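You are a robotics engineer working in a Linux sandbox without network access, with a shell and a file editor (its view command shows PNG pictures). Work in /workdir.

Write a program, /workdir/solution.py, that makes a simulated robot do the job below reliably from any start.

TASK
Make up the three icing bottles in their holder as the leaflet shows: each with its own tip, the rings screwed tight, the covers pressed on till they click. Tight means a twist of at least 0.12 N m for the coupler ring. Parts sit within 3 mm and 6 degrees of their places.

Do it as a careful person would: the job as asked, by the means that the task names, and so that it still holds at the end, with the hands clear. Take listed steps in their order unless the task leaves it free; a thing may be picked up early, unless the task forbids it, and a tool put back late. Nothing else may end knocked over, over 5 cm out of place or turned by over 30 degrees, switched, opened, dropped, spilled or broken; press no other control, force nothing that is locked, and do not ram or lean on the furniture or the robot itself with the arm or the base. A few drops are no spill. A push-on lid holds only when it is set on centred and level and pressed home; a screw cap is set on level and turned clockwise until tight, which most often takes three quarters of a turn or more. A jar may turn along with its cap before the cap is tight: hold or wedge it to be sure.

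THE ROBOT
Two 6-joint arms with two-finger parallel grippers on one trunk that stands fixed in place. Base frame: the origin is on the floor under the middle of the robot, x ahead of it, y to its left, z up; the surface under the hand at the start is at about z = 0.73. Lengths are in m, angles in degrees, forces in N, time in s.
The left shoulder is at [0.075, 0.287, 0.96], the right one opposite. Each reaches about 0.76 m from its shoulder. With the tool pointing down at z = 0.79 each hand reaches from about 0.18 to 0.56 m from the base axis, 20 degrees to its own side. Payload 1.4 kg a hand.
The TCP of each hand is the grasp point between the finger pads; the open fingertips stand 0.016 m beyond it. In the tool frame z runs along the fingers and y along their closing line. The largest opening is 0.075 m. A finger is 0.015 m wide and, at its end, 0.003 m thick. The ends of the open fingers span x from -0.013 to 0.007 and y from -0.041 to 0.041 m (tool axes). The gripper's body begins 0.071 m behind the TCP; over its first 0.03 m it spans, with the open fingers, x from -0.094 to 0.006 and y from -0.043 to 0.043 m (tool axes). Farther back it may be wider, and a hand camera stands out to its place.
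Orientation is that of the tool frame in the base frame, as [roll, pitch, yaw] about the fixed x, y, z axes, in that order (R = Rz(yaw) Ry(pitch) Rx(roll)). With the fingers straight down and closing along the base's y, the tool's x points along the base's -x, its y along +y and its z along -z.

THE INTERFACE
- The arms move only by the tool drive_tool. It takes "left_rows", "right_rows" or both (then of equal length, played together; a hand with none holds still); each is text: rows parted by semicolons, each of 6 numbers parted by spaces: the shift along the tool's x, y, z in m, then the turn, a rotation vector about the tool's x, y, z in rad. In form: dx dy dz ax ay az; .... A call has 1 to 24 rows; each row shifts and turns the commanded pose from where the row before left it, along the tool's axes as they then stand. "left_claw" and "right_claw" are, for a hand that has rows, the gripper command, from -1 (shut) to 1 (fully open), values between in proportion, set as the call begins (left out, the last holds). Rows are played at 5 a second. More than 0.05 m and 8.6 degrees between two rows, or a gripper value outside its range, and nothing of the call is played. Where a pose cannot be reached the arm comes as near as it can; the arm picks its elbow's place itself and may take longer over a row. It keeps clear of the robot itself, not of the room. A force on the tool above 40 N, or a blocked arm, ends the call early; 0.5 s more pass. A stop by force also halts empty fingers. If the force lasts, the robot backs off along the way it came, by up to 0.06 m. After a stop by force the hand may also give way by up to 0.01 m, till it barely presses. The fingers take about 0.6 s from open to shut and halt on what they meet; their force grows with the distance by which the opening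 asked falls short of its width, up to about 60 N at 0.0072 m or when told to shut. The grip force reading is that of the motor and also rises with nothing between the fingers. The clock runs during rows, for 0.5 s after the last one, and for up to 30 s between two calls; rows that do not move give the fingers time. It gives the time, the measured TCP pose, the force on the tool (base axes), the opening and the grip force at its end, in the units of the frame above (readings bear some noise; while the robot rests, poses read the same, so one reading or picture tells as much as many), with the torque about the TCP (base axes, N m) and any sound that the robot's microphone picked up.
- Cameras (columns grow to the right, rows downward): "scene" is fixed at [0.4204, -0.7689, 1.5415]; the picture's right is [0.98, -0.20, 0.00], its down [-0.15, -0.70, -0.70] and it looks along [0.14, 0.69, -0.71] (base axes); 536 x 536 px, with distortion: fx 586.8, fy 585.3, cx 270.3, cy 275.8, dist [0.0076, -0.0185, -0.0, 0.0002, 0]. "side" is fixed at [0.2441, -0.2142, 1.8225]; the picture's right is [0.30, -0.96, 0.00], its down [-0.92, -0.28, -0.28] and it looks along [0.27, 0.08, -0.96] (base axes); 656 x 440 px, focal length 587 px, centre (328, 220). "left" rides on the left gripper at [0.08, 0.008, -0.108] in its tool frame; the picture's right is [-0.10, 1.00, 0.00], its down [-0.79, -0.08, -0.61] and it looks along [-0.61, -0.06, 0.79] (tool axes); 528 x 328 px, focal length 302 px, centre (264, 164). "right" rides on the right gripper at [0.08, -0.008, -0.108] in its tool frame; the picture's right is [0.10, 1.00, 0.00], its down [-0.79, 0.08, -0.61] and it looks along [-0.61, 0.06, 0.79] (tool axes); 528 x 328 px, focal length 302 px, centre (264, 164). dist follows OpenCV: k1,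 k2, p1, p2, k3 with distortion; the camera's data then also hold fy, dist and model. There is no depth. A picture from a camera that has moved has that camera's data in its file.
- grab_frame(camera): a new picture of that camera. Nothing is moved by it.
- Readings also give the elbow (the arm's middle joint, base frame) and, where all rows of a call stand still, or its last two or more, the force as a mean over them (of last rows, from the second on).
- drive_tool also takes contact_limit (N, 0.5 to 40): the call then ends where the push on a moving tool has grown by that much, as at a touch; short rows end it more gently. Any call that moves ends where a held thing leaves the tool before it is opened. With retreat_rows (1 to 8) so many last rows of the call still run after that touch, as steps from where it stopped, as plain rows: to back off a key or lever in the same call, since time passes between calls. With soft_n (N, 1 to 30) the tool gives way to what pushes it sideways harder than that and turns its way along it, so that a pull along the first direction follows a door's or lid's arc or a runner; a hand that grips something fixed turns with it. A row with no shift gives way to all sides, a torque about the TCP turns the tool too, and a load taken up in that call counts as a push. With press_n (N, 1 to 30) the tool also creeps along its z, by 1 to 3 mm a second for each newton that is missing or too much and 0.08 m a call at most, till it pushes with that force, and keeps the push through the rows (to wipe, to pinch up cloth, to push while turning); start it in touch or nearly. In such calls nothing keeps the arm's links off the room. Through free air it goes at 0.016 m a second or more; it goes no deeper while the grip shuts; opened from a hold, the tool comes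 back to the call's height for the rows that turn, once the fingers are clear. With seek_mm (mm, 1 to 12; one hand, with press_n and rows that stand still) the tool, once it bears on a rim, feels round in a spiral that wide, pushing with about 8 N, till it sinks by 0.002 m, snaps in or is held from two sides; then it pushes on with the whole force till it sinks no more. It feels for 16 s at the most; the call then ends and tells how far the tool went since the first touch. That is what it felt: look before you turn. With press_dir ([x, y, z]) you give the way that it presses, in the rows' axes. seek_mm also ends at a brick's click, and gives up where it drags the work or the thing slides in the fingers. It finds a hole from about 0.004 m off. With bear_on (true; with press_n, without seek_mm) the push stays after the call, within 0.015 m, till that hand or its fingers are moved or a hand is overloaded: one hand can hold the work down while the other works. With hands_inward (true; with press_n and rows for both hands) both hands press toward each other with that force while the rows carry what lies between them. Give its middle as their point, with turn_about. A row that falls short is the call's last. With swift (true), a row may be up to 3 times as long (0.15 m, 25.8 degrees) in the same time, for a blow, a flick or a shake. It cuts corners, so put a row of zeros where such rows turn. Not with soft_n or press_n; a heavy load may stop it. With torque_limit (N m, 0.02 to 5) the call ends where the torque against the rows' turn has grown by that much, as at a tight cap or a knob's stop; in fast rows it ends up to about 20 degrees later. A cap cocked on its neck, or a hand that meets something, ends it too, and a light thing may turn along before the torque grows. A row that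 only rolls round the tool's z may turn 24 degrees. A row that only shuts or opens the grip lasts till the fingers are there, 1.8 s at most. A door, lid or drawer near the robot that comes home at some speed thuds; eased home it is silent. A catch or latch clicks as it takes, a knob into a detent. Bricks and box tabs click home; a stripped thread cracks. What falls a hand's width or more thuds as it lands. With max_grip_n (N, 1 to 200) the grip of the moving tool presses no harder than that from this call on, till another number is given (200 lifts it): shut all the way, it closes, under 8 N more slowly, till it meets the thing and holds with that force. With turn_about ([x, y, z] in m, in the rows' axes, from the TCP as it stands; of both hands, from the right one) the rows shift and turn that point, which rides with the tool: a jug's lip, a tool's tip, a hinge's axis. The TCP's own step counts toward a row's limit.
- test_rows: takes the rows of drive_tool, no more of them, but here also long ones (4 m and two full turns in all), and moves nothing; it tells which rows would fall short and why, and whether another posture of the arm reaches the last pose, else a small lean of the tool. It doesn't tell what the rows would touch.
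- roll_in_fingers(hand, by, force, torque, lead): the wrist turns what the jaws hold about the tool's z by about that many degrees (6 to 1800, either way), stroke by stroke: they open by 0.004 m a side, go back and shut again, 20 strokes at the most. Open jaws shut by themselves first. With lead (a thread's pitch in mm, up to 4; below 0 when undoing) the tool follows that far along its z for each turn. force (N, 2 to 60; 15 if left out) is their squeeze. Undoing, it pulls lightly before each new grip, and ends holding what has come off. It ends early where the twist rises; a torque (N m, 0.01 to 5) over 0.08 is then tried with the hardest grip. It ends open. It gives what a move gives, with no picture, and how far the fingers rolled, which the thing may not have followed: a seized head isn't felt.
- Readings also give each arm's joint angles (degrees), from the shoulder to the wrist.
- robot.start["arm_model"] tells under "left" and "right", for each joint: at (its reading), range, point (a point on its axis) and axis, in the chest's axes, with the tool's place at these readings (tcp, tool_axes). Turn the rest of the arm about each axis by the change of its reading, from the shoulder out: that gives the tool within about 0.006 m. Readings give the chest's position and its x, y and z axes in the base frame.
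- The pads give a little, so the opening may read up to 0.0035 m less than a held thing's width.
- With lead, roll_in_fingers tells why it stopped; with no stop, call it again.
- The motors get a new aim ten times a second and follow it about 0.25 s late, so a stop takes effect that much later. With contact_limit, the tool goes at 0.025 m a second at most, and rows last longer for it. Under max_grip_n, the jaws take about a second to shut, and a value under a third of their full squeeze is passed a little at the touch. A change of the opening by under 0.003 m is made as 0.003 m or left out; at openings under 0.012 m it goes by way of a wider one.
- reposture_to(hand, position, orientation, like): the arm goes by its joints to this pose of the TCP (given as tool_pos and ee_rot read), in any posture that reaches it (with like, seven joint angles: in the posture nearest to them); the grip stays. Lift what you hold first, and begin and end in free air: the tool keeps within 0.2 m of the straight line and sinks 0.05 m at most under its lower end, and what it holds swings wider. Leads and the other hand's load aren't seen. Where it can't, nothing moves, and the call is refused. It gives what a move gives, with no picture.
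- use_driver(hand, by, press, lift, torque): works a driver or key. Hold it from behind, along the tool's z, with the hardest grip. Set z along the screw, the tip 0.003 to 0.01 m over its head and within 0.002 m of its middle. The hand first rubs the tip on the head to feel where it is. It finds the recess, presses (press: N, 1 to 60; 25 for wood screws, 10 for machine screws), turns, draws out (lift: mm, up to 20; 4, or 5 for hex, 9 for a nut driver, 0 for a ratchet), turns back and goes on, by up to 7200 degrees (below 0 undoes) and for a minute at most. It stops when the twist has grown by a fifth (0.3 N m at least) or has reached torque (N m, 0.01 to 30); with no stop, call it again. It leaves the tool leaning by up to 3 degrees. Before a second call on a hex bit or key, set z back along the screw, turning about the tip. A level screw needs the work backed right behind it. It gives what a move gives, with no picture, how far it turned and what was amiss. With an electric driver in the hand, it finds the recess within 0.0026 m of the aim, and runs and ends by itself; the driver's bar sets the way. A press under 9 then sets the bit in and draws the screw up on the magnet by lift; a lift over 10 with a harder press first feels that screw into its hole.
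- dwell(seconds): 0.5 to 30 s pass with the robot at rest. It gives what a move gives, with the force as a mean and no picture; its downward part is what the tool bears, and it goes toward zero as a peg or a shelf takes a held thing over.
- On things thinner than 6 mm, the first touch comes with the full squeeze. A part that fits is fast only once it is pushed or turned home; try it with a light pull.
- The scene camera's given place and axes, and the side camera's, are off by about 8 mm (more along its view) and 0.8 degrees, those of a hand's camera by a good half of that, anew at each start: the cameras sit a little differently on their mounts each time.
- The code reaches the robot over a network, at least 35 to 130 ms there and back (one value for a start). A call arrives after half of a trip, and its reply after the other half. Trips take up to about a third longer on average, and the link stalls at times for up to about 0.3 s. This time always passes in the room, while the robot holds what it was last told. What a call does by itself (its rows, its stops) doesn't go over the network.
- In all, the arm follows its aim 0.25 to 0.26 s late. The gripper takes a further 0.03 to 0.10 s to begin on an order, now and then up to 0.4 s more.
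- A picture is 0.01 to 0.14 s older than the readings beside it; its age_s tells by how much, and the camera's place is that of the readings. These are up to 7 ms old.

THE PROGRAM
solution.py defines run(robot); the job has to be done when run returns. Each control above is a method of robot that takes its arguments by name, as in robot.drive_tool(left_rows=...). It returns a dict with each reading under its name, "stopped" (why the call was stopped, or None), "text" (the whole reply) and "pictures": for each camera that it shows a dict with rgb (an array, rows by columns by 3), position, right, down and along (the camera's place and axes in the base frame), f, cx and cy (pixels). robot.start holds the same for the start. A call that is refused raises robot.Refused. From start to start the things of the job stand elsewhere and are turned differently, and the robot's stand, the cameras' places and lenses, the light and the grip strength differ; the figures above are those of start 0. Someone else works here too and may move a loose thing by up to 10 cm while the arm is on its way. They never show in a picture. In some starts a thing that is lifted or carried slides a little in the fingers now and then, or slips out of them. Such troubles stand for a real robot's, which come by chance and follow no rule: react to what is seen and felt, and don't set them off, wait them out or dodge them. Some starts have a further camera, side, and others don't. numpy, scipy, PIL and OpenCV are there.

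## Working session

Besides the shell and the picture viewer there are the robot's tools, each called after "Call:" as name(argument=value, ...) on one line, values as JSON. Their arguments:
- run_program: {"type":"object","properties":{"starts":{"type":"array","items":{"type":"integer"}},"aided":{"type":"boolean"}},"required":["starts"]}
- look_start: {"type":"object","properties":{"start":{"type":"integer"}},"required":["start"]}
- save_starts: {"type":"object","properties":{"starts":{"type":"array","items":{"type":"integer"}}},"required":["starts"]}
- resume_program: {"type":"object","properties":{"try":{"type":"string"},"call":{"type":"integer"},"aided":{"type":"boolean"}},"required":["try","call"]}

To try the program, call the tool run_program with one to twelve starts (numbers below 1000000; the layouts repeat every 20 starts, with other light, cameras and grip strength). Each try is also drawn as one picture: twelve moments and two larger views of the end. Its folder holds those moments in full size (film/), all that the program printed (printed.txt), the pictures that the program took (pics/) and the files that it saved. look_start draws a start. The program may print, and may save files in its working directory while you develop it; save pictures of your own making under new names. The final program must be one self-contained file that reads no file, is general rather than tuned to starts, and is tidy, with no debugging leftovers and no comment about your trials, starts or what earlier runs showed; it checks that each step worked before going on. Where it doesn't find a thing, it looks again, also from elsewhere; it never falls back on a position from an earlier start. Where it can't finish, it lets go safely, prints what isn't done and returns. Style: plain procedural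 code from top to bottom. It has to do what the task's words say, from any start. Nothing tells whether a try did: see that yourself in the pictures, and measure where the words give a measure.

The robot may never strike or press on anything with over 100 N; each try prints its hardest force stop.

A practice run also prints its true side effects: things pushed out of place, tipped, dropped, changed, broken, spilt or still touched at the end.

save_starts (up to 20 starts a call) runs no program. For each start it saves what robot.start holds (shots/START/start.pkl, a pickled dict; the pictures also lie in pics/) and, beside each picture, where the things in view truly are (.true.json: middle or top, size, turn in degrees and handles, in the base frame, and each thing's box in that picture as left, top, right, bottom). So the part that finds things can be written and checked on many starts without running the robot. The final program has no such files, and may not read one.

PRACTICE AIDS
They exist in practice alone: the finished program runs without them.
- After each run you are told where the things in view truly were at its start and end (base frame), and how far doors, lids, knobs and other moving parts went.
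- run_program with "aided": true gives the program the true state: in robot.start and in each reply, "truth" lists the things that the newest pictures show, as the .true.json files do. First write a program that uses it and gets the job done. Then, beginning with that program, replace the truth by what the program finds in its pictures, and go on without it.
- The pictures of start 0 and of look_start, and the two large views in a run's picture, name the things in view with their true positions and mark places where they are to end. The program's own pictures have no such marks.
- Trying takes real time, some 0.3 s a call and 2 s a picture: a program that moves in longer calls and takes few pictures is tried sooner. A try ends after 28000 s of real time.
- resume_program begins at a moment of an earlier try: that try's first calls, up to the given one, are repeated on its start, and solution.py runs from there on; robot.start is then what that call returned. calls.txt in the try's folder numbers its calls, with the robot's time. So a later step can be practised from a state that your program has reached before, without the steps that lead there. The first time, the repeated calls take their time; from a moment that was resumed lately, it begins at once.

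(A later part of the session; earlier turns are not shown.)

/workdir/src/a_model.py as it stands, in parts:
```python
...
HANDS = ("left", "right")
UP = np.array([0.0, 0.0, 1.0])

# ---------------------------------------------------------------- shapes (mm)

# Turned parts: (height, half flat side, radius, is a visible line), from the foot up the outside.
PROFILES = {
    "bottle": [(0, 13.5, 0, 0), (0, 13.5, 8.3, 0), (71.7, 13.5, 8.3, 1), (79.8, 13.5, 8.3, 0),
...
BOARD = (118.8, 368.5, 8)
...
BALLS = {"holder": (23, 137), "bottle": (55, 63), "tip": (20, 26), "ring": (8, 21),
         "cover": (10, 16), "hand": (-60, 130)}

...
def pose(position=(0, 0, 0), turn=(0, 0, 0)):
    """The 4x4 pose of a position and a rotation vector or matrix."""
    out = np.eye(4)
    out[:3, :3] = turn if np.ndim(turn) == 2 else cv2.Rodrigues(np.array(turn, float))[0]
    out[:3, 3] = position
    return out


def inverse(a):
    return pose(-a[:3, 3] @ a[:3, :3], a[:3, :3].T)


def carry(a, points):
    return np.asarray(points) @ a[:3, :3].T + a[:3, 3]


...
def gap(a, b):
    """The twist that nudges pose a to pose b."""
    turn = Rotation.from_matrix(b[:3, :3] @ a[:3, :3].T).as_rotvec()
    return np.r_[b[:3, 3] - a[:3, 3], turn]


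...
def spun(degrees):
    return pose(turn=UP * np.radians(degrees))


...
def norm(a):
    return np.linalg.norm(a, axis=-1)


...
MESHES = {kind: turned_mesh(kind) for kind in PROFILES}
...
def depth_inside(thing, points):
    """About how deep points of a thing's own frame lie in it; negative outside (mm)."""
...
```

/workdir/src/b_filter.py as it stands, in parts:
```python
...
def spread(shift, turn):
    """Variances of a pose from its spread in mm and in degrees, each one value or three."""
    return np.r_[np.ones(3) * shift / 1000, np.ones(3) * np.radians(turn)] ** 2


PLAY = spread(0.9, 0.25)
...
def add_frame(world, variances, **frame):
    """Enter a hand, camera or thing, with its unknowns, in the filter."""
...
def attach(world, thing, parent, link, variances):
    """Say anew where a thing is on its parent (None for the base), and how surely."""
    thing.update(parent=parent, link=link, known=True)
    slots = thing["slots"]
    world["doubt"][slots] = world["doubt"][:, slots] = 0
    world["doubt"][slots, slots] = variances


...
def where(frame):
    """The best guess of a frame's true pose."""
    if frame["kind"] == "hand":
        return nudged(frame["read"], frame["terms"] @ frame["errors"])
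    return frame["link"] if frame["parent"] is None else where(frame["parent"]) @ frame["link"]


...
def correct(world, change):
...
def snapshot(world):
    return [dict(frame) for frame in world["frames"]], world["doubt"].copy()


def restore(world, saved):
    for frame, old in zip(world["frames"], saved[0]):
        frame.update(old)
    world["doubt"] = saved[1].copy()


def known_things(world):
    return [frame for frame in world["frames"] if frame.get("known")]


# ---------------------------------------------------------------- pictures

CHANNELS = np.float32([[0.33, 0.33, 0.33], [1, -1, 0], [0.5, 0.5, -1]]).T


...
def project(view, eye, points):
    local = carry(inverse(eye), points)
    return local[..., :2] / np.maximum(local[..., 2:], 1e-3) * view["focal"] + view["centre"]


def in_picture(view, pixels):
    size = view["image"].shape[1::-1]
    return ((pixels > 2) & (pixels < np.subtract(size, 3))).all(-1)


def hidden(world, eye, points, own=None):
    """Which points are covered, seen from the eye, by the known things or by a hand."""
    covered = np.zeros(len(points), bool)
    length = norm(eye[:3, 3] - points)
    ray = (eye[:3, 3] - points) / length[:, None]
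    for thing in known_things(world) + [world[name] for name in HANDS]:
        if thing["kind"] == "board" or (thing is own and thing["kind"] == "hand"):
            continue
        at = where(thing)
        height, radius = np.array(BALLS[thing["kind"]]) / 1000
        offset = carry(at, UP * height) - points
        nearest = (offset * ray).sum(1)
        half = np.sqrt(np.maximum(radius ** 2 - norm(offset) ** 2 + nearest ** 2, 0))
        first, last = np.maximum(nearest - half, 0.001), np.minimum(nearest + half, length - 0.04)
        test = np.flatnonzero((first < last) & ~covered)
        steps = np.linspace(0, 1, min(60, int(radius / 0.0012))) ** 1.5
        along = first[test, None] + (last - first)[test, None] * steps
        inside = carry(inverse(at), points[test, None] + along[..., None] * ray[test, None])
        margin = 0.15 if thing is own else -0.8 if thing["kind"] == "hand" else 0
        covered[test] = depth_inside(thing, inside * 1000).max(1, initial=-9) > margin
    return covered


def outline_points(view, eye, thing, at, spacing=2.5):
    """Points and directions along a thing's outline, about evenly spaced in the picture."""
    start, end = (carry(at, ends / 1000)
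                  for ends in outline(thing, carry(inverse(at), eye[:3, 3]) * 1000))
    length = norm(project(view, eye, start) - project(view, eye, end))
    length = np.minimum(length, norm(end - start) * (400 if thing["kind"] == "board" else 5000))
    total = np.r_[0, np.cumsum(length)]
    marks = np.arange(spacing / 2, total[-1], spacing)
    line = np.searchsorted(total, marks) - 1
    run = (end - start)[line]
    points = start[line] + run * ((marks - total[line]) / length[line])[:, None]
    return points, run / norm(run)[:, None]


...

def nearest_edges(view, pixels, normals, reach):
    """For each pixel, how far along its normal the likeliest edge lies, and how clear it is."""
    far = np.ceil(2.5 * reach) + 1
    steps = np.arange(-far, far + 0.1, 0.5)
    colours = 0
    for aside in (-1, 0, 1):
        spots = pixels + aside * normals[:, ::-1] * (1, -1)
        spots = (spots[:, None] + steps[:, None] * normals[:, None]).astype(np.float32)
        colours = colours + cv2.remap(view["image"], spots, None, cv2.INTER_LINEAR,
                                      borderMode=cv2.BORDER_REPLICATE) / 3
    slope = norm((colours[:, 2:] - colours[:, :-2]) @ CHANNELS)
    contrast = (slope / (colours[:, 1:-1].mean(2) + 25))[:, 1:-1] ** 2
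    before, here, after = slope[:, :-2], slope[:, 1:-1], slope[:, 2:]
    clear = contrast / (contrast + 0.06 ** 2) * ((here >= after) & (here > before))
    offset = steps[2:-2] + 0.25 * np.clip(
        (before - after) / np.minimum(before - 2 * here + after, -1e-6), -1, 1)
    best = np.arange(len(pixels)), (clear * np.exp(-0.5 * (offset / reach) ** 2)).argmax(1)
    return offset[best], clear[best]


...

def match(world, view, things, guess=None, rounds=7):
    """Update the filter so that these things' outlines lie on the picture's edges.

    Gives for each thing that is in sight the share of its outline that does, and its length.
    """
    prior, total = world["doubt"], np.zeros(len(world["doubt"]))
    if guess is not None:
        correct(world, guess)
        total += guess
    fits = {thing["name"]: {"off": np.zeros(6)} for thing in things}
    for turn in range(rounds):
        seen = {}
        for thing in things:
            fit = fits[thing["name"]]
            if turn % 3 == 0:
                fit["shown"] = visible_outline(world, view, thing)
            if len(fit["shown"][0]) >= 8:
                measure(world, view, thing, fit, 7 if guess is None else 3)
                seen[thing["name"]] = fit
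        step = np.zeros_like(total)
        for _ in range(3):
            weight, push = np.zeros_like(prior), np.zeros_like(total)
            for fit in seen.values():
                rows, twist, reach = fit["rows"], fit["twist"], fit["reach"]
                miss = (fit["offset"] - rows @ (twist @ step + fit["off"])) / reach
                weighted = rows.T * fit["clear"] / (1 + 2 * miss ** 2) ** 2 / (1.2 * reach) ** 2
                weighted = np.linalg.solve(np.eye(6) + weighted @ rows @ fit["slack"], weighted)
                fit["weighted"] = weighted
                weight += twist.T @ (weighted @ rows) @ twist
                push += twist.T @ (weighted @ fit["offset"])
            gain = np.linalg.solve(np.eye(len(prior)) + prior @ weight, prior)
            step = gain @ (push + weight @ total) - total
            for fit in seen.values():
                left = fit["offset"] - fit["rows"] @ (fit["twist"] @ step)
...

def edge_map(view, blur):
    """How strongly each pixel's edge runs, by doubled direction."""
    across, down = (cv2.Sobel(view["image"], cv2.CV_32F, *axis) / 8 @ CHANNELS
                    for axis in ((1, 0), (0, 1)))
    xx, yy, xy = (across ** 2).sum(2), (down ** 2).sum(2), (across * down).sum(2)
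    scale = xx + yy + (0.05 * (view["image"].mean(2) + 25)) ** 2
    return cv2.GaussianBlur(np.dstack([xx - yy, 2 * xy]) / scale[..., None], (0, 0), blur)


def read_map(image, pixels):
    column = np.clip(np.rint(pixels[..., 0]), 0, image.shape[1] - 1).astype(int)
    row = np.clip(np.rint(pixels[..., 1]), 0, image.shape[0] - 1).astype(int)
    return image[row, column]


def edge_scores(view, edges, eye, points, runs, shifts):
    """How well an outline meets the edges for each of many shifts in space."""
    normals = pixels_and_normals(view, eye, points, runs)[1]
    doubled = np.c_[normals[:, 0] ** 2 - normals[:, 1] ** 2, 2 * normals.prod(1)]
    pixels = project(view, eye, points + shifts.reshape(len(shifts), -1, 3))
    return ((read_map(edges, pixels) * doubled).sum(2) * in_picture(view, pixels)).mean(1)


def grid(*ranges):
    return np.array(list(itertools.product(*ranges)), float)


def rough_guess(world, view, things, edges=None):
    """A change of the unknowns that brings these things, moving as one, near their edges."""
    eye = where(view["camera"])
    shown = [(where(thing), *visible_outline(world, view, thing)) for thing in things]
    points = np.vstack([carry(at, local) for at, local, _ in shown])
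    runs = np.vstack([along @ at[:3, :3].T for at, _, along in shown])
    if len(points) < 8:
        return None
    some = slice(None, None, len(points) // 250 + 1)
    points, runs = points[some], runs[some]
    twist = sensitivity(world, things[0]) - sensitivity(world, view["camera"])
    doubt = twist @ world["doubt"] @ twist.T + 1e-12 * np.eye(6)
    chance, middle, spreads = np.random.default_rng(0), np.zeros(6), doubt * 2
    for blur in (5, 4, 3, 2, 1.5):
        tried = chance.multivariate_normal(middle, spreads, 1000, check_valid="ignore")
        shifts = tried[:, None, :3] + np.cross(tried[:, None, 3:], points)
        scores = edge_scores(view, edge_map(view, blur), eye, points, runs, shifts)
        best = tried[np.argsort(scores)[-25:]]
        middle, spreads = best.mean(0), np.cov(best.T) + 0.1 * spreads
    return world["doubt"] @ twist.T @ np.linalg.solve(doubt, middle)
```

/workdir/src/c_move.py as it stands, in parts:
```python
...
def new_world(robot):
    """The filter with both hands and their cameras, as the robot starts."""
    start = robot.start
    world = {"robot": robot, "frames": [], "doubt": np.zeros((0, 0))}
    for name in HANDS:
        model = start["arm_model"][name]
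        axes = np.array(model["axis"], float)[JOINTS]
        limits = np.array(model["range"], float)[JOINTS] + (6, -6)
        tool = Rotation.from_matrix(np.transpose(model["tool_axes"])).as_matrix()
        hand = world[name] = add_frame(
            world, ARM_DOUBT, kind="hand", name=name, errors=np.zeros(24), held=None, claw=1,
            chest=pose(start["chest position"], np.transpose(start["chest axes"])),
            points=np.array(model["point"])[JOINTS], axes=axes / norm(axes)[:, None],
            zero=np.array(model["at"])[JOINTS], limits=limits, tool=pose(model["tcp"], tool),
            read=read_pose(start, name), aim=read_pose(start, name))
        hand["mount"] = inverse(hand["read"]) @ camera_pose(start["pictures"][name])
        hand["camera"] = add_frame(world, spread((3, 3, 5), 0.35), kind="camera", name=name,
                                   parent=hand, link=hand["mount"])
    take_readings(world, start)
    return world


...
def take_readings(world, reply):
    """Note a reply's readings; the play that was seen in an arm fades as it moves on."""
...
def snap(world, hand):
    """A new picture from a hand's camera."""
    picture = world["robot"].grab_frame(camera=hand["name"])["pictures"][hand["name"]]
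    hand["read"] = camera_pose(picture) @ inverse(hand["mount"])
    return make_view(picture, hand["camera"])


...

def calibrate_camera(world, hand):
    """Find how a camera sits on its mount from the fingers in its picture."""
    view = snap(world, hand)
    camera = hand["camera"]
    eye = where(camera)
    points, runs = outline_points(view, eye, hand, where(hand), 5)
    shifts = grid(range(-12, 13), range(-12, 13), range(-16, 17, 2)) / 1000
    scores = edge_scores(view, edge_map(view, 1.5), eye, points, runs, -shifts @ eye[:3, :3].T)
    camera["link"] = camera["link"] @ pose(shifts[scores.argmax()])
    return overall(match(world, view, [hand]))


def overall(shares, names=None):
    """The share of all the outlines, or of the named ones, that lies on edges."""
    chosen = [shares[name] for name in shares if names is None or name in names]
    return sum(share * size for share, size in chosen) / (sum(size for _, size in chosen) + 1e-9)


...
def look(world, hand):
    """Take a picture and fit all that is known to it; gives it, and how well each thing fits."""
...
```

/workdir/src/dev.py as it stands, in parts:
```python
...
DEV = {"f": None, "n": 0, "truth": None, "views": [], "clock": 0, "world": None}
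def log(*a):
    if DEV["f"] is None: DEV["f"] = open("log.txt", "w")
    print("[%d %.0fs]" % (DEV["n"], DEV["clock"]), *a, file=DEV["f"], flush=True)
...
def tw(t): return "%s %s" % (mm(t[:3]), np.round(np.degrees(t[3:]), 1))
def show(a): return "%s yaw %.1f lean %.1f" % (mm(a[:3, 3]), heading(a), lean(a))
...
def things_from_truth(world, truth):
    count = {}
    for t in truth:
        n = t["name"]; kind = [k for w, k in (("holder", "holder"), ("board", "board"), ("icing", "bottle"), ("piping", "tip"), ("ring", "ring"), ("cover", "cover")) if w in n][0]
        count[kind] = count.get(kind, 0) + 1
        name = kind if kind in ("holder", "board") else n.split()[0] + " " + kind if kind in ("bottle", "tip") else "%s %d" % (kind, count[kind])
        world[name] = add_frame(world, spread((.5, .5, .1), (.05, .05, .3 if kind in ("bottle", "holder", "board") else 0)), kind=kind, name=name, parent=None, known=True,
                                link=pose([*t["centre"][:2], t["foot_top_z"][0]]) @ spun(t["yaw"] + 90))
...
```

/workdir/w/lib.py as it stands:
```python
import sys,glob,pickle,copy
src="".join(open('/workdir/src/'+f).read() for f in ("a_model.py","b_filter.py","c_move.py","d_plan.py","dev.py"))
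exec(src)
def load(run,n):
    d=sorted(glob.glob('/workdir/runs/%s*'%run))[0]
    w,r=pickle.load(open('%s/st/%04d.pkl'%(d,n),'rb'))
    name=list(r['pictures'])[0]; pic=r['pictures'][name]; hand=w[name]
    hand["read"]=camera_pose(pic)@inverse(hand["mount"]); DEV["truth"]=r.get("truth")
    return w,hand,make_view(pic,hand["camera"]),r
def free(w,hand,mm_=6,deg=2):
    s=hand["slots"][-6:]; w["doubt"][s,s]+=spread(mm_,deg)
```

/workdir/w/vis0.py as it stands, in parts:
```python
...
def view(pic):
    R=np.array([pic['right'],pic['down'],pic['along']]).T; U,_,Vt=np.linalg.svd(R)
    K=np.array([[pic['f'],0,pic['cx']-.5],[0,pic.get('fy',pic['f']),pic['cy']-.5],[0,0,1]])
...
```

View /workdir/w/m.png

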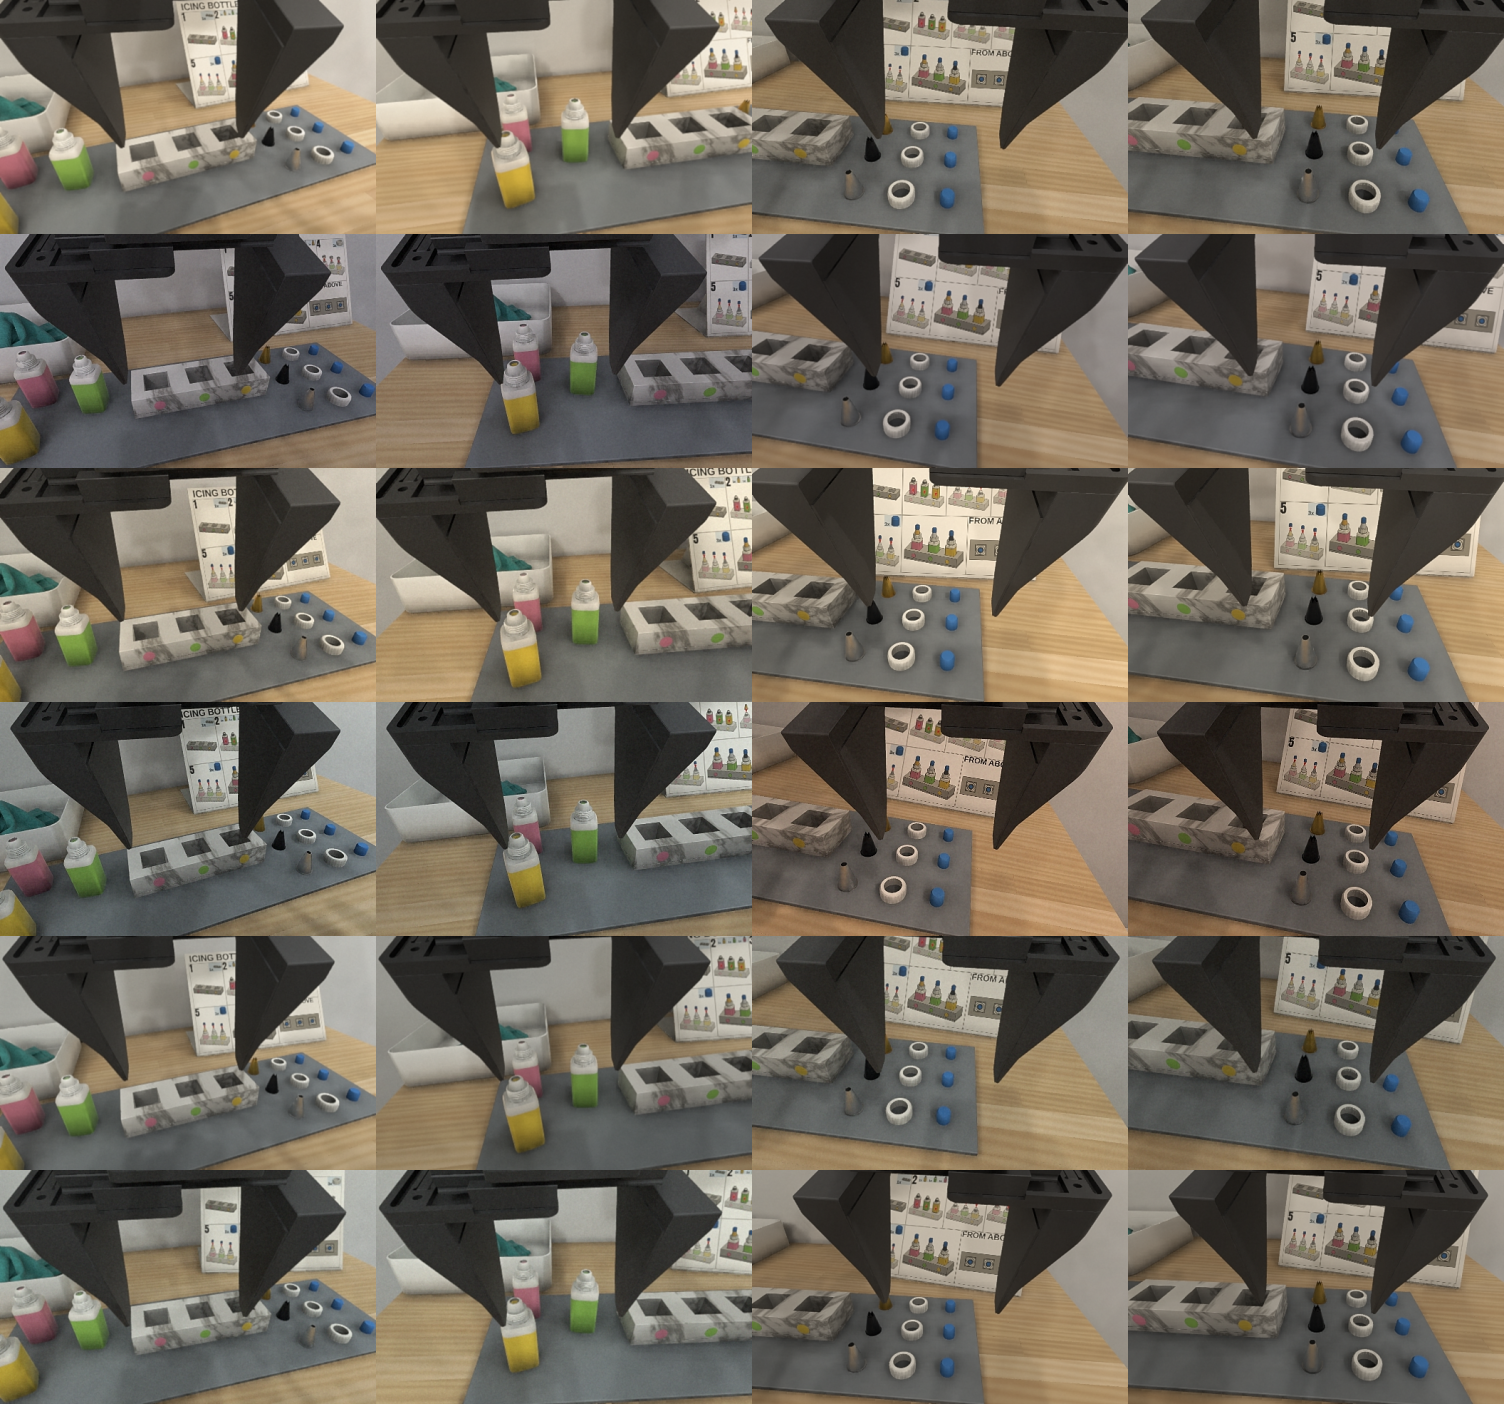

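```bash
cd /workdir; cat >> w/lib.py <<'E'
class Fake:
    def __init__(s): s.reply=None
    def grab_frame(s,camera): return s.reply
def step(world,f):
    """put the recorded readings and picture of file f into world; gives the hand"""
    w,r=pickle.load(open(f,'rb')); rep={}
    for n in HANDS:
        h=w[n]; rep[n+"_tool_pos"]=h["read"][:3,3]; rep[n+"_ee_rot"]=Rotation.from_matrix(h["read"][:3,:3]).as_euler("xyz",degrees=True)
        rep[n+"_joint angles"]=np.insert(h["angles"],2,0); rep[n+"_width"]=h["width"]; rep[n+"_ft_force"]=h["force"]; rep[n+"_moment"]=np.zeros(3)
    rep["text"]=""
    take_readings(world,rep); world["robot"]=Fake(); world["robot"].reply=r; DEV["truth"]=r.get("truth")
    return world[list(r["pictures"])[0]]
def json_truth():
    T = [("marble bottle holder", .532, .035, -90), ("bottle board", .522, .035, -90), ("pink icing bottle", .582, .335, -84), ("green icing bottle", .542, .235, -99), ("yellow icing bottle", .472, .335, -76),
         ("gold piping tip", .597, -.15, -90), ("black piping tip", .522, -.15, -90), ("silver piping tip", .447, -.15, -90)] + [(n, x, y, -90) for n, y in (("coupler ring", -.22), ("tip cover", -.285)) for x in (.447, .522, .597)]
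    return [dict(name=n, centre=[x, y, 0], yaw=a, foot_top_z=[.73 if "board" in n else .738]) for n, x, y, a in T]
E
cat > w/t11.py <<'E'
exec(open('/workdir/w/lib.py').read())
np.set_printoptions(precision=2)
FACE={"bottle":(20,60,22),"tip":(8,26,9),"ring":(5,13,18),"cover":(6,16,10)}
res={}; sh={}
for s in (2,6,7,9,11,12,17,18):
    fs=sorted(glob.glob('/workdir/runs/018_start%d/st/*.pkl'%s)); world=pickle.load(open(fs[0],'rb'))[0]; things_from_truth(world,json_truth()); o=[]
    for f in fs:
        hand=step(world,f); view,shares=look(world,hand); o.append(overall(shares)); eye=where(hand["camera"])
        P=carry(where(world["board"]),grid(range(-100,101,20),range(-350,351,20),(8,))/1000); u=project(view,eye,P); ok=in_picture(view,u)&~hidden(world,eye,P)
        ref=np.median(read_map(view["image"],u[ok]),0)
        for t in known_things(world):
            if t["kind"] not in FACE or t["name"] not in shares: continue
            a,b,r=FACE[t["kind"]]; at=where(t); d=eye[:3,3]-at[:3,3]; d[2]=0; d/=norm(d); side_=np.cross(UP,d)
            P=at[:3,3]+np.array([UP*z+r*(d*np.cos(q)+side_*np.sin(q)) for z in np.linspace(a,b,3) for q in (-.4,0,.4)])/1000
            u=project(view,eye,P)
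            if not in_picture(view,u).all() or hidden(world,eye,P,None if 0 else t).mean()>.7 and t["kind"]=="x": continue
            k=t["known"]; t["known"]=False; hid=hidden(world,eye,P); t["known"]=k
            if hid.any(): continue
            c=np.log((np.mean(read_map(view["image"],u),0)+4)/(ref+4))@CHANNELS; n=t["name"] if t["kind"] in("bottle","tip") else t["kind"]
            res.setdefault(n,[]).append(c); sh.setdefault(n,[]).append(shares[t["name"]][0])
    print(s,np.round(o,2),ref.round(), [tw(gap(world[n]["read"],where(world[n]))) for n in HANDS])
for n,c in res.items(): c=np.array(c); print(n,len(c),c.mean(0),c.std(0),c.min(0),c.max(0),'share',np.percentile(sh[n],(0,10,50)))
E
time python3 w/t11.py
```

```text
2 [0.73 0.72 0.73 0.81 0.77 0.81] [92. 93. 90.] ['[-1.6  0.8  3.8] [-0.2 -1.1 -3.2]', '[-2.2 -2.2  0.8] [-0.   1.2  0.2]']
6 [0.58 0.81 0.81 0.8  0.78 0.79] [88. 88. 89.] ['[-2.  -0.5  0.2] [-1.4  0.6  2.3]', '[-0.2 -4.6 -1.8] [-2.5  1.3  2.6]']
7 [0.79 0.79 0.77 0.83 0.76 0.66] [98. 97. 92.] ['[-1.4  0.2  4.8] [ 0.1 -3.4  1.3]', '[-1.7 -4.6 -2.7] [0.  3.1 1.8]']
9 [0.83 0.83 0.81 0.83 0.83 0.84] [84. 79. 74.] ['[-1.2  0.4  1.2] [ 1.6 -0.6 -1.1]', '[ 0.7 -3.4  0. ] [-4.  -0.5  3.2]']
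11 [0.74 0.74 0.72 0.8  0.81 0.8 ] [80. 82. 80.] ['[-1.4  1.2  4.9] [ 1.5 -3.5 -1. ]', '[ -0.5 -10.8  -4.3] [-2.6  4.6  0.6]']
12 [0.82 0.82 0.81 0.78 0.76 0.77] [65. 66. 68.] ['[-3.1  0.2  3.9] [ 1.3 -1.6  0.7]', '[-2.1 -1.   2.7] [-0.2 -0.1 -0.7]']
17 [0.76 0.74 0.74 0.8  0.79 0.81] [80. 80. 78.] ['[-2.7 -1.3  1.3] [-2.   1.   2.2]', '[-3.7  1.8  4.6] [ 2.  -1.2 -1.7]']
18 [0.66 0.66 0.63 0.84 0.83 0.83] [79. 81. 77.] ['[-2.4  1.3  4. ] [ 2.3 -2.9 -1. ]', '[-2.1 -1.2  2.3] [ 0.6 -0.1 -2.4]']
pink bottle 14 [0.   0.52 0.15] [0.05 0.01 0.01] [-0.1   0.5   0.14] [0.08 0.53 0.16] share [0.2  0.58 0.62]
green bottle 25 [-0.09 -0.23  0.63] [0.14 0.01 0.01] [-0.33 -0.25  0.62] [ 0.1  -0.22  0.66] share [0.24 0.71 0.77]
black tip 33 [-1.56  0.01 -0.03] [0.08 0.02 0.02] [-1.7  -0.04 -0.07] [-1.37  0.06  0.04] share [0.59 0.82 0.86]
silver tip 32 [-0.05  0.07  0.1 ] [0.04 0.01 0.02] [-0.13  0.04  0.07] [0.03 0.09 0.14] share [0.38 0.44 0.52]
ring 97 [0.32 0.05 0.07] [0.1  0.01 0.01] [0.01 0.03 0.05] [0.54 0.06 0.1 ] share [0.62 0.72 0.88]
cover 85 [-0.26 -0.5  -0.64] [0.08 0.02 0.01] [-0.46 -0.55 -0.67] [-0.12 -0.46 -0.6 ] share [0.64 0.87 0.9 ]
yellow bottle 17 [0.06 0.19 1.04] [0.06 0.01 0.01] [-0.03  0.17  1.01] [0.17 0.21 1.06] share [0.61 0.7  0.79]
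gold tip 22 [-0.43  0.24  0.87] [0.13 0.02 0.11] [-0.54  0.2   0.61] [-0.09  0.26  0.97] share [0.54 0.7  0.79]
real	0m22.710s
user	0m35.383s
sys	0m0.433s
```

```bash
cd /workdir; mkdir -p old; cp -r src old/src1; python3 - <<'E'
s=open('src/a_model.py').read()
s=s.replace('''UP = np.array([0.0, 0.0, 1.0])
''','''UP = np.array([0.0, 0.0, 1.0])
TABLE = 0.73

# The leaflet: each bottle's tip, and the bottle's pocket counted leftward from the middle one.
LEAFLET = {"yellow": ("black", -1), "green": ("silver", 0), "pink": ("gold", 1)}
''')
open('src/a_model.py','w').write(s)

s=open('src/b_filter.py').read()
a=s.index('def hidden('); b=s.index('def outline_points(')
s=s[:a]+'''def covered_by(thing, at, eye, points, margin):
    """Which points a thing at this pose covers, seen from the eye, by more than a margin (mm)."""
    length = norm(eye[:3, 3] - points)
    ray = (eye[:3, 3] - points) / length[:, None]
    height, radius = np.array(BALLS[thing["kind"]]) / 1000
    offset = carry(at, UP * height) - points
    nearest = (offset * ray).sum(1)
    half = np.sqrt(np.maximum(radius ** 2 - norm(offset) ** 2 + nearest ** 2, 0))
    first, last = np.maximum(nearest - half, 0.001), np.minimum(nearest + half, length - 0.04)
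    covered = first < last
    if covered.any():
        steps = np.linspace(0, 1, min(60, int(radius / 0.0012))) ** 1.5
        along = first[covered, None] + (last - first)[covered, None] * steps
        inside = carry(inverse(at), points[covered, None] + along[..., None] * ray[covered, None])
        covered[covered.copy()] = depth_inside(thing, inside * 1000).max(1) > margin
    return covered


def hidden(world, eye, points, own=None):
    """Which points are covered, seen from the eye, by the known things or by a hand."""
    covered = np.zeros(len(points), bool)
    for thing in known_things(world) + [world[name] for name in HANDS]:
        if thing is not own or thing["kind"] != "hand":
            margin = 0.15 if thing is own else -0.8 if thing["kind"] == "hand" else 0
            rest = ~covered
            covered[rest] = covered_by(thing, where(thing), eye, points[rest], margin)
    return covered


'''+s[b:]
s=s.replace('def nearest_edges(view, pixels, normals, reach):','def nearest_edges(view, pixels, normals, reach, faintest):').replace('(contrast + 0.06 ** 2)','(contrast + faintest ** 2)')
s=s.replace('''nearest_edges(view, pixels, normals, reach)
''','''nearest_edges(view, pixels, normals, reach, faintest_edge(thing))
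''')
s=s.replace('''def nearest_edges(''','''def faintest_edge(thing):
    """The contrast at which an edge of this thing half counts: silver mirrors what is around it."""
    return 0.03 if thing["name"] == "silver tip" else 0.06


def nearest_edges(''')
s=s.replace('def match(world, view, things, guess=None, rounds=7):','def match(world, view, things, reach=7, guess=0):')
s=s.replace('''    prior, total = world["doubt"], np.zeros(len(world["doubt"]))
    if guess is not None:
        correct(world, guess)
        total += guess
''','''    prior, total = world["doubt"], np.zeros(len(world["doubt"])) + guess
    correct(world, total)
''').replace('for turn in range(rounds):','for turn in range(7):').replace('7 if guess is None else 3)','reach)')
s=s.replace('''                rows, twist, reach = fit["rows"], fit["twist"], fit["reach"]
                miss = (fit["offset"] - rows @ (twist @ step + fit["off"])) / reach
                weighted = rows.T * fit["clear"] / (1 + 2 * miss ** 2) ** 2 / (1.2 * reach) ** 2''','''                rows, twist, noise = fit["rows"], fit["twist"], fit["reach"]
                miss = (fit["offset"] - rows @ (twist @ step + fit["off"])) / noise
                weighted = rows.T * fit["clear"] / (1 + 2 * miss ** 2) ** 2 / (1.2 * noise) ** 2''')
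s=s.replace('''def edge_map(view, blur):''','''def overall(fits, things=None):
    """The share of all the outlines, or of these things' outlines, that lies on edges."""
    names = fits if things is None else [thing["name"] for thing in things]
    chosen = [fits[name] for name in names if name in fits]
    return sum(share * size for share, size in chosen) / (sum(size for _, size in chosen) + 1e-9)


def edge_map(view, blur, faintest=0.06):''').replace('(0.05 * (view["image"]','(0.8 * faintest * (view["image"]')
s=s.replace('def rough_guess(world, view, things, edges=None):','def rough_guess(world, view, things):').replace('''    if len(points) < 8:
        return None''','''    if len(points) < 8:
        return 0''').replace('''        scores = edge_scores(view, edge_map(view, blur), eye, points, runs, shifts)''','''        edges = edge_map(view, blur, faintest_edge(things[0]))
        scores = edge_scores(view, edges, eye, points, runs, shifts)''')
open('src/b_filter.py','w').write(s)
s=open('src/a_model.py').read()
s=s.replace('''"cover": (10, 16), "hand": (-60, 130)}''','''"cover": (10, 16), "hand": (-60, 130), "board": (0, 0)}''')
open('src/a_model.py','w').write(s)

s=open('src/c_move.py').read()
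s=s[:s.index('def calibrate_camera(')].rstrip()+'\n'
s=s.replace('''    take_readings(world, start)
    return world''','''    names = ["board", "holder"] + [f"{kind} {number}" for kind in ("ring", "cover") for number in "123"]
    for colour, (finish, _) in LEAFLET.items():
        names += [colour + " bottle", finish + " tip"]
    for name in names:
        kind = next(word for word in name.split() if word in BALLS)
        world[name] = add_frame(world, np.zeros(6), kind=kind, name=name, known=False, parent=None,
                                link=pose((0.5, 0, TABLE)))
    take_readings(world, start)
    return world''')
open('src/c_move.py','w').write(s)
E
cat > src/d_look.py <<'E'


# ---------------------------------------------------------------- finding things

# Colours against the board's, in logarithms: brightness, red over green, and both over blue.
COLOURS = {"pink bottle": (0, 0.52, 0.15), "green bottle": (-0.1, -0.23, 0.63),
           "yellow bottle": (0.05, 0.19, 1.04), "black tip": (-1.5, 0, -0.03),
           "silver tip": (-0.05, 0.08, 0.12), "gold tip": (-0.4, 0.24, 0.85),
           "ring": (0.3, 0.05, 0.07), "cover": (-0.25, -0.5, -0.64)}
# Where each kind shows its colour: lowest and highest point, and radius (mm).
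FACES = {"bottle": (20, 60, 22), "tip": (8, 26, 9), "ring": (6, 14, 18), "cover": (6, 16, 10)}
# How each kind is sought: the side of a tile and the step in it (m), the blur (px), and its yaws.
SWEEPS = {"board": (0.24, 0.008, 2, range(-30, 31, 2)), "holder": (0.12, 0.008, 3, range(-50, 51, 10)),
          "bottle": (0.06, 0.003, 2, range(-45, 45, 15)), "tip": (0.04, 0.0016, 1, [0]),
          "ring": (0.04, 0.002, 1.2, [0]), "cover": (0.04, 0.002, 1.2, [0])}


def standing_at(world, thing, x, y):
    """The pose of a thing that stands at this spot, on the board or beside it."""
    board = world["board"]
    on_board = depth_inside(board, carry(inverse(where(board)), (x, y, TABLE)) * 1000) > 0
    on_board = thing is not board and (on_board or not board["known"])
    return pose((x, y, TABLE + on_board * BOARD[2] / 1000))


def note_grey(world, view):
    """Keep the colour that the board has to this camera."""
    eye = where(view["camera"])
    points = carry(where(world["board"]), grid(range(-100, 101, 20), range(-350, 351, 20), [8]) / 1000)
    pixels = project(view, eye, points)
    pixels = pixels[in_picture(view, pixels) & ~hidden(world, eye, points)]
    if world["board"]["known"] and len(pixels) > 20:
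        view["camera"]["grey"] = np.median(read_map(view["image"], pixels), 0)


def colour_scores(view, thing, at, shifts):
    """How well the picture has a thing's colour where it would be, for each of many shifts."""
    if thing["kind"] not in FACES:
        return np.ones(len(shifts))
    eye = where(view["camera"])
    low, high, radius = FACES[thing["kind"]]
    height, angle = grid(np.linspace(low, high, 3), (-0.4, 0, 0.4)).T
    angle = angle + np.arctan2(*carry(inverse(at), eye[:3, 3])[1::-1])
    points = carry(at, np.c_[radius * np.cos(angle), radius * np.sin(angle), height] / 1000)
    seen = read_map(view["image"], project(view, eye, points + shifts[:, None]))
    colours = np.log((seen + 4) / (view["camera"]["grey"] + 4)) @ CHANNELS
    miss = colours - COLOURS.get(thing["name"], COLOURS.get(thing["kind"]))
    return np.exp(-0.5 * norm(miss / (0.5, 0.15, 0.25)) ** 2).mean(1)


def likely_places(world, view, thing, reach):
    """Poses within reach of a thing's last place at which the picture may show it, best first."""
    tile, step, blur, yaws = SWEEPS[thing["kind"]]
    eye, edges = where(view["camera"]), edge_map(view, blur, faintest_edge(thing))
    steps, count = np.arange(-tile / 2, tile / 2, step), np.ceil(reach / tile - 0.5)
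    shifts, tiles = grid(steps, steps, [0]), np.arange(-count, count + 1) * tile
    places = []
    for x, y in grid(tiles, tiles) + where(thing)[:2, 3]:
        middle = standing_at(world, thing, x, y)
        corners = project(view, eye, middle[:3, 3] + shifts[[0, len(steps) - 1, -len(steps), -1]])
        if not 0.25 < x < 0.8 or not in_picture(view, corners).any():
            continue
        colour = colour_scores(view, thing, middle, shifts)
        for yaw in yaws if colour.max() > 0.4 else ():
            at = middle @ spun(yaw)
            points, runs = outline_points(view, eye, thing, at, 1.5 * blur + 1)
            keep = ~covered_by(thing, at, eye, points, 0.15)
            scores = edge_scores(view, edges, eye, points[keep], runs[keep], shifts) * colour
            places.append((scores.max(), pose(shifts[scores.argmax()]) @ at))
    return [at for _, at in sorted(places, key=lambda place: -place[0])]


def room_for(world, thing, at):
    """How far a thing at this pose would stay from the others that stand about (m)."""
    own = MESHES[thing["kind"]][:, ::4].reshape(-1, 3) if thing["kind"] in MESHES else UP[None] * 20
    points = carry(at, own / 1000)
    return min([1] + [-depth_inside(other, carry(inverse(where(other)), points) * 1000).max() / 1000
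                      for other in known_things(world)
                      if other["parent"] is None and other is not thing and other["kind"] != "board"])


def find(world, view, thing, reach, beat=0):
    """Seek a standing thing in a picture; it is entered if it fits well, and better than beat."""
    eye, first = where(view["camera"]), snapshot(world)
    places = likely_places(world, view, thing, reach)
    thing["known"] = False
    middle = UP * BALLS[thing["kind"]][0] / 1000
    places = (at for at in places if thing["kind"] == "board" or room_for(world, thing, at) > -0.002
              and not hidden(world, eye, carry(at, [middle])).any())
    best, found, chosen = max(0.45, beat), None, first
    for at in list(itertools.islice(places, 4)):
        turn = 10 * (len(SWEEPS[thing["kind"]][3]) > 1)
        attach(world, thing, None, at, spread((40, 40, 0.1), (0.05, 0.05, turn)))
        fits = match(world, view, [thing], 2.5 * SWEEPS[thing["kind"]][2])
        share, size = fits.get(thing["name"], (0, 0))
        whole = len(outline_points(view, eye, thing, at)[0])
        value = share * min(1, 1.6 * colour_scores(view, thing, where(thing), np.zeros((1, 3)))[0])
        if value > best and size > 0.4 * whole:
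            best, found, chosen = value, fits, snapshot(world)
        restore(world, first)
    restore(world, chosen)
    return found or {}


# ---------------------------------------------------------------- looking

def calibrate_camera(world, hand):
    """Find how a camera sits on its mount from the fingers in its picture."""
    view = snap(world, hand)
    camera = hand["camera"]
    eye = where(camera)
    points, runs = outline_points(view, eye, hand, where(hand), 5)
    shifts = grid(range(-12, 13), range(-12, 13), range(-16, 17, 2)) / 1000
    scores = edge_scores(view, edge_map(view, 1.5), eye, points, runs, -shifts @ eye[:3, :3].T)
    camera["link"] = camera["link"] @ pose(shifts[scores.argmax()])
    return overall(match(world, view, [hand]))


def loosen_grip(world, thing, shift, turn):
    """Allow that a held thing has slid (mm) and swung (degrees) between the pads."""
    back = thing["link"][:3, :3].T
    mapping = np.block([[back, back @ np.cross(np.eye(3), -thing["link"][:3, 3])], [0 * back, back]])
    variances = spread((shift, 0.1 * shift, shift), (0.3 * turn, turn, 0.3 * turn))
    world["doubt"][np.ix_(thing["slots"], thing["slots"])] += mapping @ np.diag(variances) @ mapping.T


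def refit(world, view, things, fits, first):
    """Fit these things anew from a rough guess; go back to the first fit unless that is better."""
    again = match(world, view, things, 3, rough_guess(world, view, things))
    if overall(again) > max(0.45, overall(fits, things) + 0.06):
        fits.update(again)
    else:
        restore(world, first)


def look(world, hand):
    """Take a picture and fit all that is known to it, following what has slid or been moved.

    Gives the picture, and how well each thing in sight fits it.
    """
    view = snap(world, hand)
    held = [world[name]["held"] for name in HANDS if world[name]["held"]]
    for thing in held:
        loosen_grip(world, thing, 0.4, 0.7)
    before = snapshot(world)
    fits = match(world, view, known_things(world))
    if fits and overall(fits, standing_things(world)) < 0.65:
        first = snapshot(world)
        restore(world, before)
        play = hand["slots"][-6:]
        world["doubt"][play, play] += 16 * PLAY
        refit(world, view, standing_things(world), fits, first)
    for thing in held:
        if fits.get(thing["name"], (1,))[0] < 0.65:
            first = snapshot(world)
            loosen_grip(world, thing, 4, 8)
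            refit(world, view, [thing], fits, first)
    note_grey(world, view)
    for thing in standing_things(world):
        share, size = fits.get(thing["name"], (1, 0))
        if share < 0.45 and size > 25 and thing["parent"] is None and thing["kind"] != "board":
            fits.update(find(world, view, thing, 0.13, share + 0.15))
    return view, fits
E
python3 - <<'E'
s=open('/workdir/src/b_filter.py').read()
s=s.replace('''    return [frame for frame in world["frames"] if frame.get("known")]
''','''    return [frame for frame in world["frames"] if frame.get("known")]


def standing_things(world):
    return [thing for thing in known_things(world)
            if thing["parent"] is None or thing["parent"]["kind"] != "hand"]
''')
open('/workdir/src/b_filter.py','w').write(s)
s=open('/workdir/w/lib.py').read()
s=s.replace('"c_move.py","d_plan.py","dev.py"','"c_move.py","d_look.py","d_plan.py","dev.py"')
s+='''
def add_things(world):
    names = ["board", "holder"] + [f"{kind} {number}" for kind in ("ring", "cover") for number in "123"]
    for colour, (finish, _) in LEAFLET.items(): names += [colour + " bottle", finish + " tip"]
    for name in names:
        kind = next(word for word in name.split() if word in BALLS)
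        world[name] = add_frame(world, np.zeros(6), kind=kind, name=name, known=False, parent=None, link=pose((0.5, 0, TABLE)))
    return names
def short(n): return "".join(x[0] for x in n.split()) if " " in n else n[:2]
'''
open('/workdir/w/lib.py','w').write(s)
E
cat > w/t12.py <<'E'
exec(open('/workdir/w/lib.py').read())
for s in map(int,sys.argv[2:]):
    fs=sorted(glob.glob('/workdir/runs/018_start%d/st/*.pkl'%s)); world=pickle.load(open(fs[0],'rb'))[0]; names=add_things(world); names[:2]=["holder","board"]
    for h in HANDS: world[h]["camera"]["grey"]=np.full(3,85.)
    out=[]; t0=time.time()
    for f in [fs[int(i)] for i in sys.argv[1]]:
        hand=step(world,f); view,fits=look(world,hand); o="%.2f"%overall(fits)
        for n in names:
            if not world[n]["known"] and (n=="holder" or world["holder"]["known"] and n=="board" or world["board"]["known"]):
                r=find(world,view,world[n],0.12 if n=="board" else 0.45)
                if r: o+=" %s:%d"%(short(n),r[n][0]*100)
                if r and n=="holder": world["board"]["link"]=pose((*where(world[n])[:2,3],TABLE))
                if r and n=="board": note_grey(world,view)
        out.append(o)
    print(s," | ".join(out),"%.0fs"%(time.time()-t0))
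    H=pose((.532,.035,.738))@inverse(where(world["holder"])); T=json_truth(); e=[]
    for n in names:
        if world[n]["known"]:
            p=(H@where(world[n]))[:2,3]; d=min(norm(np.array(t["centre"][:2])-p) for t in T if all(w in t["name"] for w in n.split() if not w.isdigit())); e.append("%s %.1f"%(short(n),d*1000))
        else: e.append(n+" MISSING")
    print("   ",show(where(world["holder"])),", ".join(e))
E
export OMP_NUM_THREADS=1 OPENBLAS_NUM_THREADS=1; (python3 w/t12.py 012345 2 6 7 9 > w/o1.txt 2>&1 &  python3 w/t12.py 012345 11 12 17 18 > w/o2.txt 2>&1; wait); cat w/o1.txt w/o2.txt
```

```text
2 0.00 ho:75 bo:71 r1:70 r2:69 r3:73 c1:90 c2:90 c3:88 bt:87 gb:73 st:64 pb:61 | 0.70 yb:83 | 0.73 gt:69 | 0.82 | 0.82 | 0.83 12s
    [538.7  41.9 738. ] yaw 0.7 lean 0.0 ho 0.0, bo 1.2, r1 0.3, r2 0.3, r3 0.3, c1 0.2, c2 0.3, c3 0.0, yb 0.6, bt 0.4, gb 0.6, st 0.3, pb 0.8, gt 0.6
6 0.00 ho:83 bo:78 r1:86 r2:85 r3:85 c1:92 c2:91 c3:91 yb:50 bt:86 gb:82 st:76 pb:74 gt:81 | 0.82 | 0.80 | 0.81 | 0.80 | 0.81 11s
    [526.9  28.6 738. ] yaw -0.7 lean 0.0 ho 0.0, bo 0.7, r1 0.5, r2 0.5, r3 0.5, c1 0.8, c2 0.8, c3 0.8, yb 0.4, bt 0.5, gb 0.2, st 0.5, pb 0.2, gt 0.7
7 0.00 ho:79 bo:70 r1:81 r2:80 r3:85 c1:91 c2:91 c3:90 bt:87 gb:79 st:74 pb:68 gt:83 | 0.76 yb:88 | 0.78 | 0.84 | 0.84 | 0.84 11s
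    [536.5  33.6 738. ] yaw -0.8 lean 0.0 ho 0.0, bo 2.4, r1 0.7, r2 0.6, r3 0.6, c1 0.9, c2 0.7, c3 0.5, yb 0.9, bt 0.2, gb 0.6, st 0.4, pb 0.9, gt 0.3
9 0.00 ho:85 bo:81 r1:82 r2:80 r3:79 c1:93 c2:93 c3:93 bt:87 gb:83 st:82 pb:69 | 0.79 yb:90 | 0.82 gt:79 | 0.83 | 0.85 | 0.85 12s
    [530.9  33.5 738. ] yaw -0.3 lean 0.0 ho 0.0, bo 0.9, r1 0.2, r2 0.2, r3 0.2, c1 0.4, c2 0.2, c3 0.3, yb 0.4, bt 0.1, gb 0.4, st 0.2, pb 1.0, gt 0.5
11 0.00 ho:74 bo:71 r1:74 r2:73 r3:72 c1:90 c2:90 c3:89 bt:85 gb:75 st:61 pb:63 gt:79 | 0.71 yb:84 | 0.73 | 0.81 | 0.82 | 0.82 11s
    [535.2  37.7 738. ] yaw -0.2 lean 0.0 ho 0.0, bo 1.3, r1 0.2, r2 0.2, r3 0.2, c1 0.3, c2 0.1, c3 0.1, yb 1.0, bt 0.1, gb 0.6, st 1.1, pb 1.2, gt 0.3
12 0.00 ho:84 bo:79 r1:82 r2:82 r3:85 c1:93 c2:93 c3:92 bt:88 gb:82 st:74 pb:68 | 0.79 yb:88 | 0.81 gt:76 | 0.79 | 0.78 | 0.79 10s
    [534.1  34.1 738. ] yaw -0.3 lean 0.0 ho 0.0, bo 0.7, r1 0.7, r2 0.7, r3 0.7, c1 1.0, c2 0.9, c3 1.0, yb 0.2, bt 0.6, gb 0.2, st 0.7, pb 0.6, gt 0.7
17 0.00 ho:76 bo:74 r1:75 r2:74 r3:74 c1:90 c2:90 c3:90 yb:49 bt:85 gb:77 st:70 pb:62 | 0.76 | 0.73 gt:71 | 0.81 | 0.81 | 0.82 11s
    [531.6  31.2 738. ] yaw -0.3 lean 0.0 ho 0.0, bo 0.8, r1 0.8, r2 0.8, r3 0.8, c1 1.1, c2 1.1, c3 1.1, yb 0.2, bt 0.7, gb 0.2, st 0.8, pb 0.4, gt 0.8
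18 0.00 ho:65 bo:61 r1:69 r2:68 r3:67 c1:86 c2:85 c3:83 bt:81 gb:67 st:57 pb:61 | 0.62 yb:72 | 0.64 gt:59 | 0.83 | 0.81 | 0.83 12s
    [537.5  38.5 738. ] yaw 0.1 lean 0.0 ho 0.0, bo 1.8, r1 0.6, r2 0.6, r3 0.6, c1 0.8, c2 0.6, c3 18.8, yb 1.9, bt 0.2, gb 0.9, st 0.7, pb 1.6, gt 0.5
```

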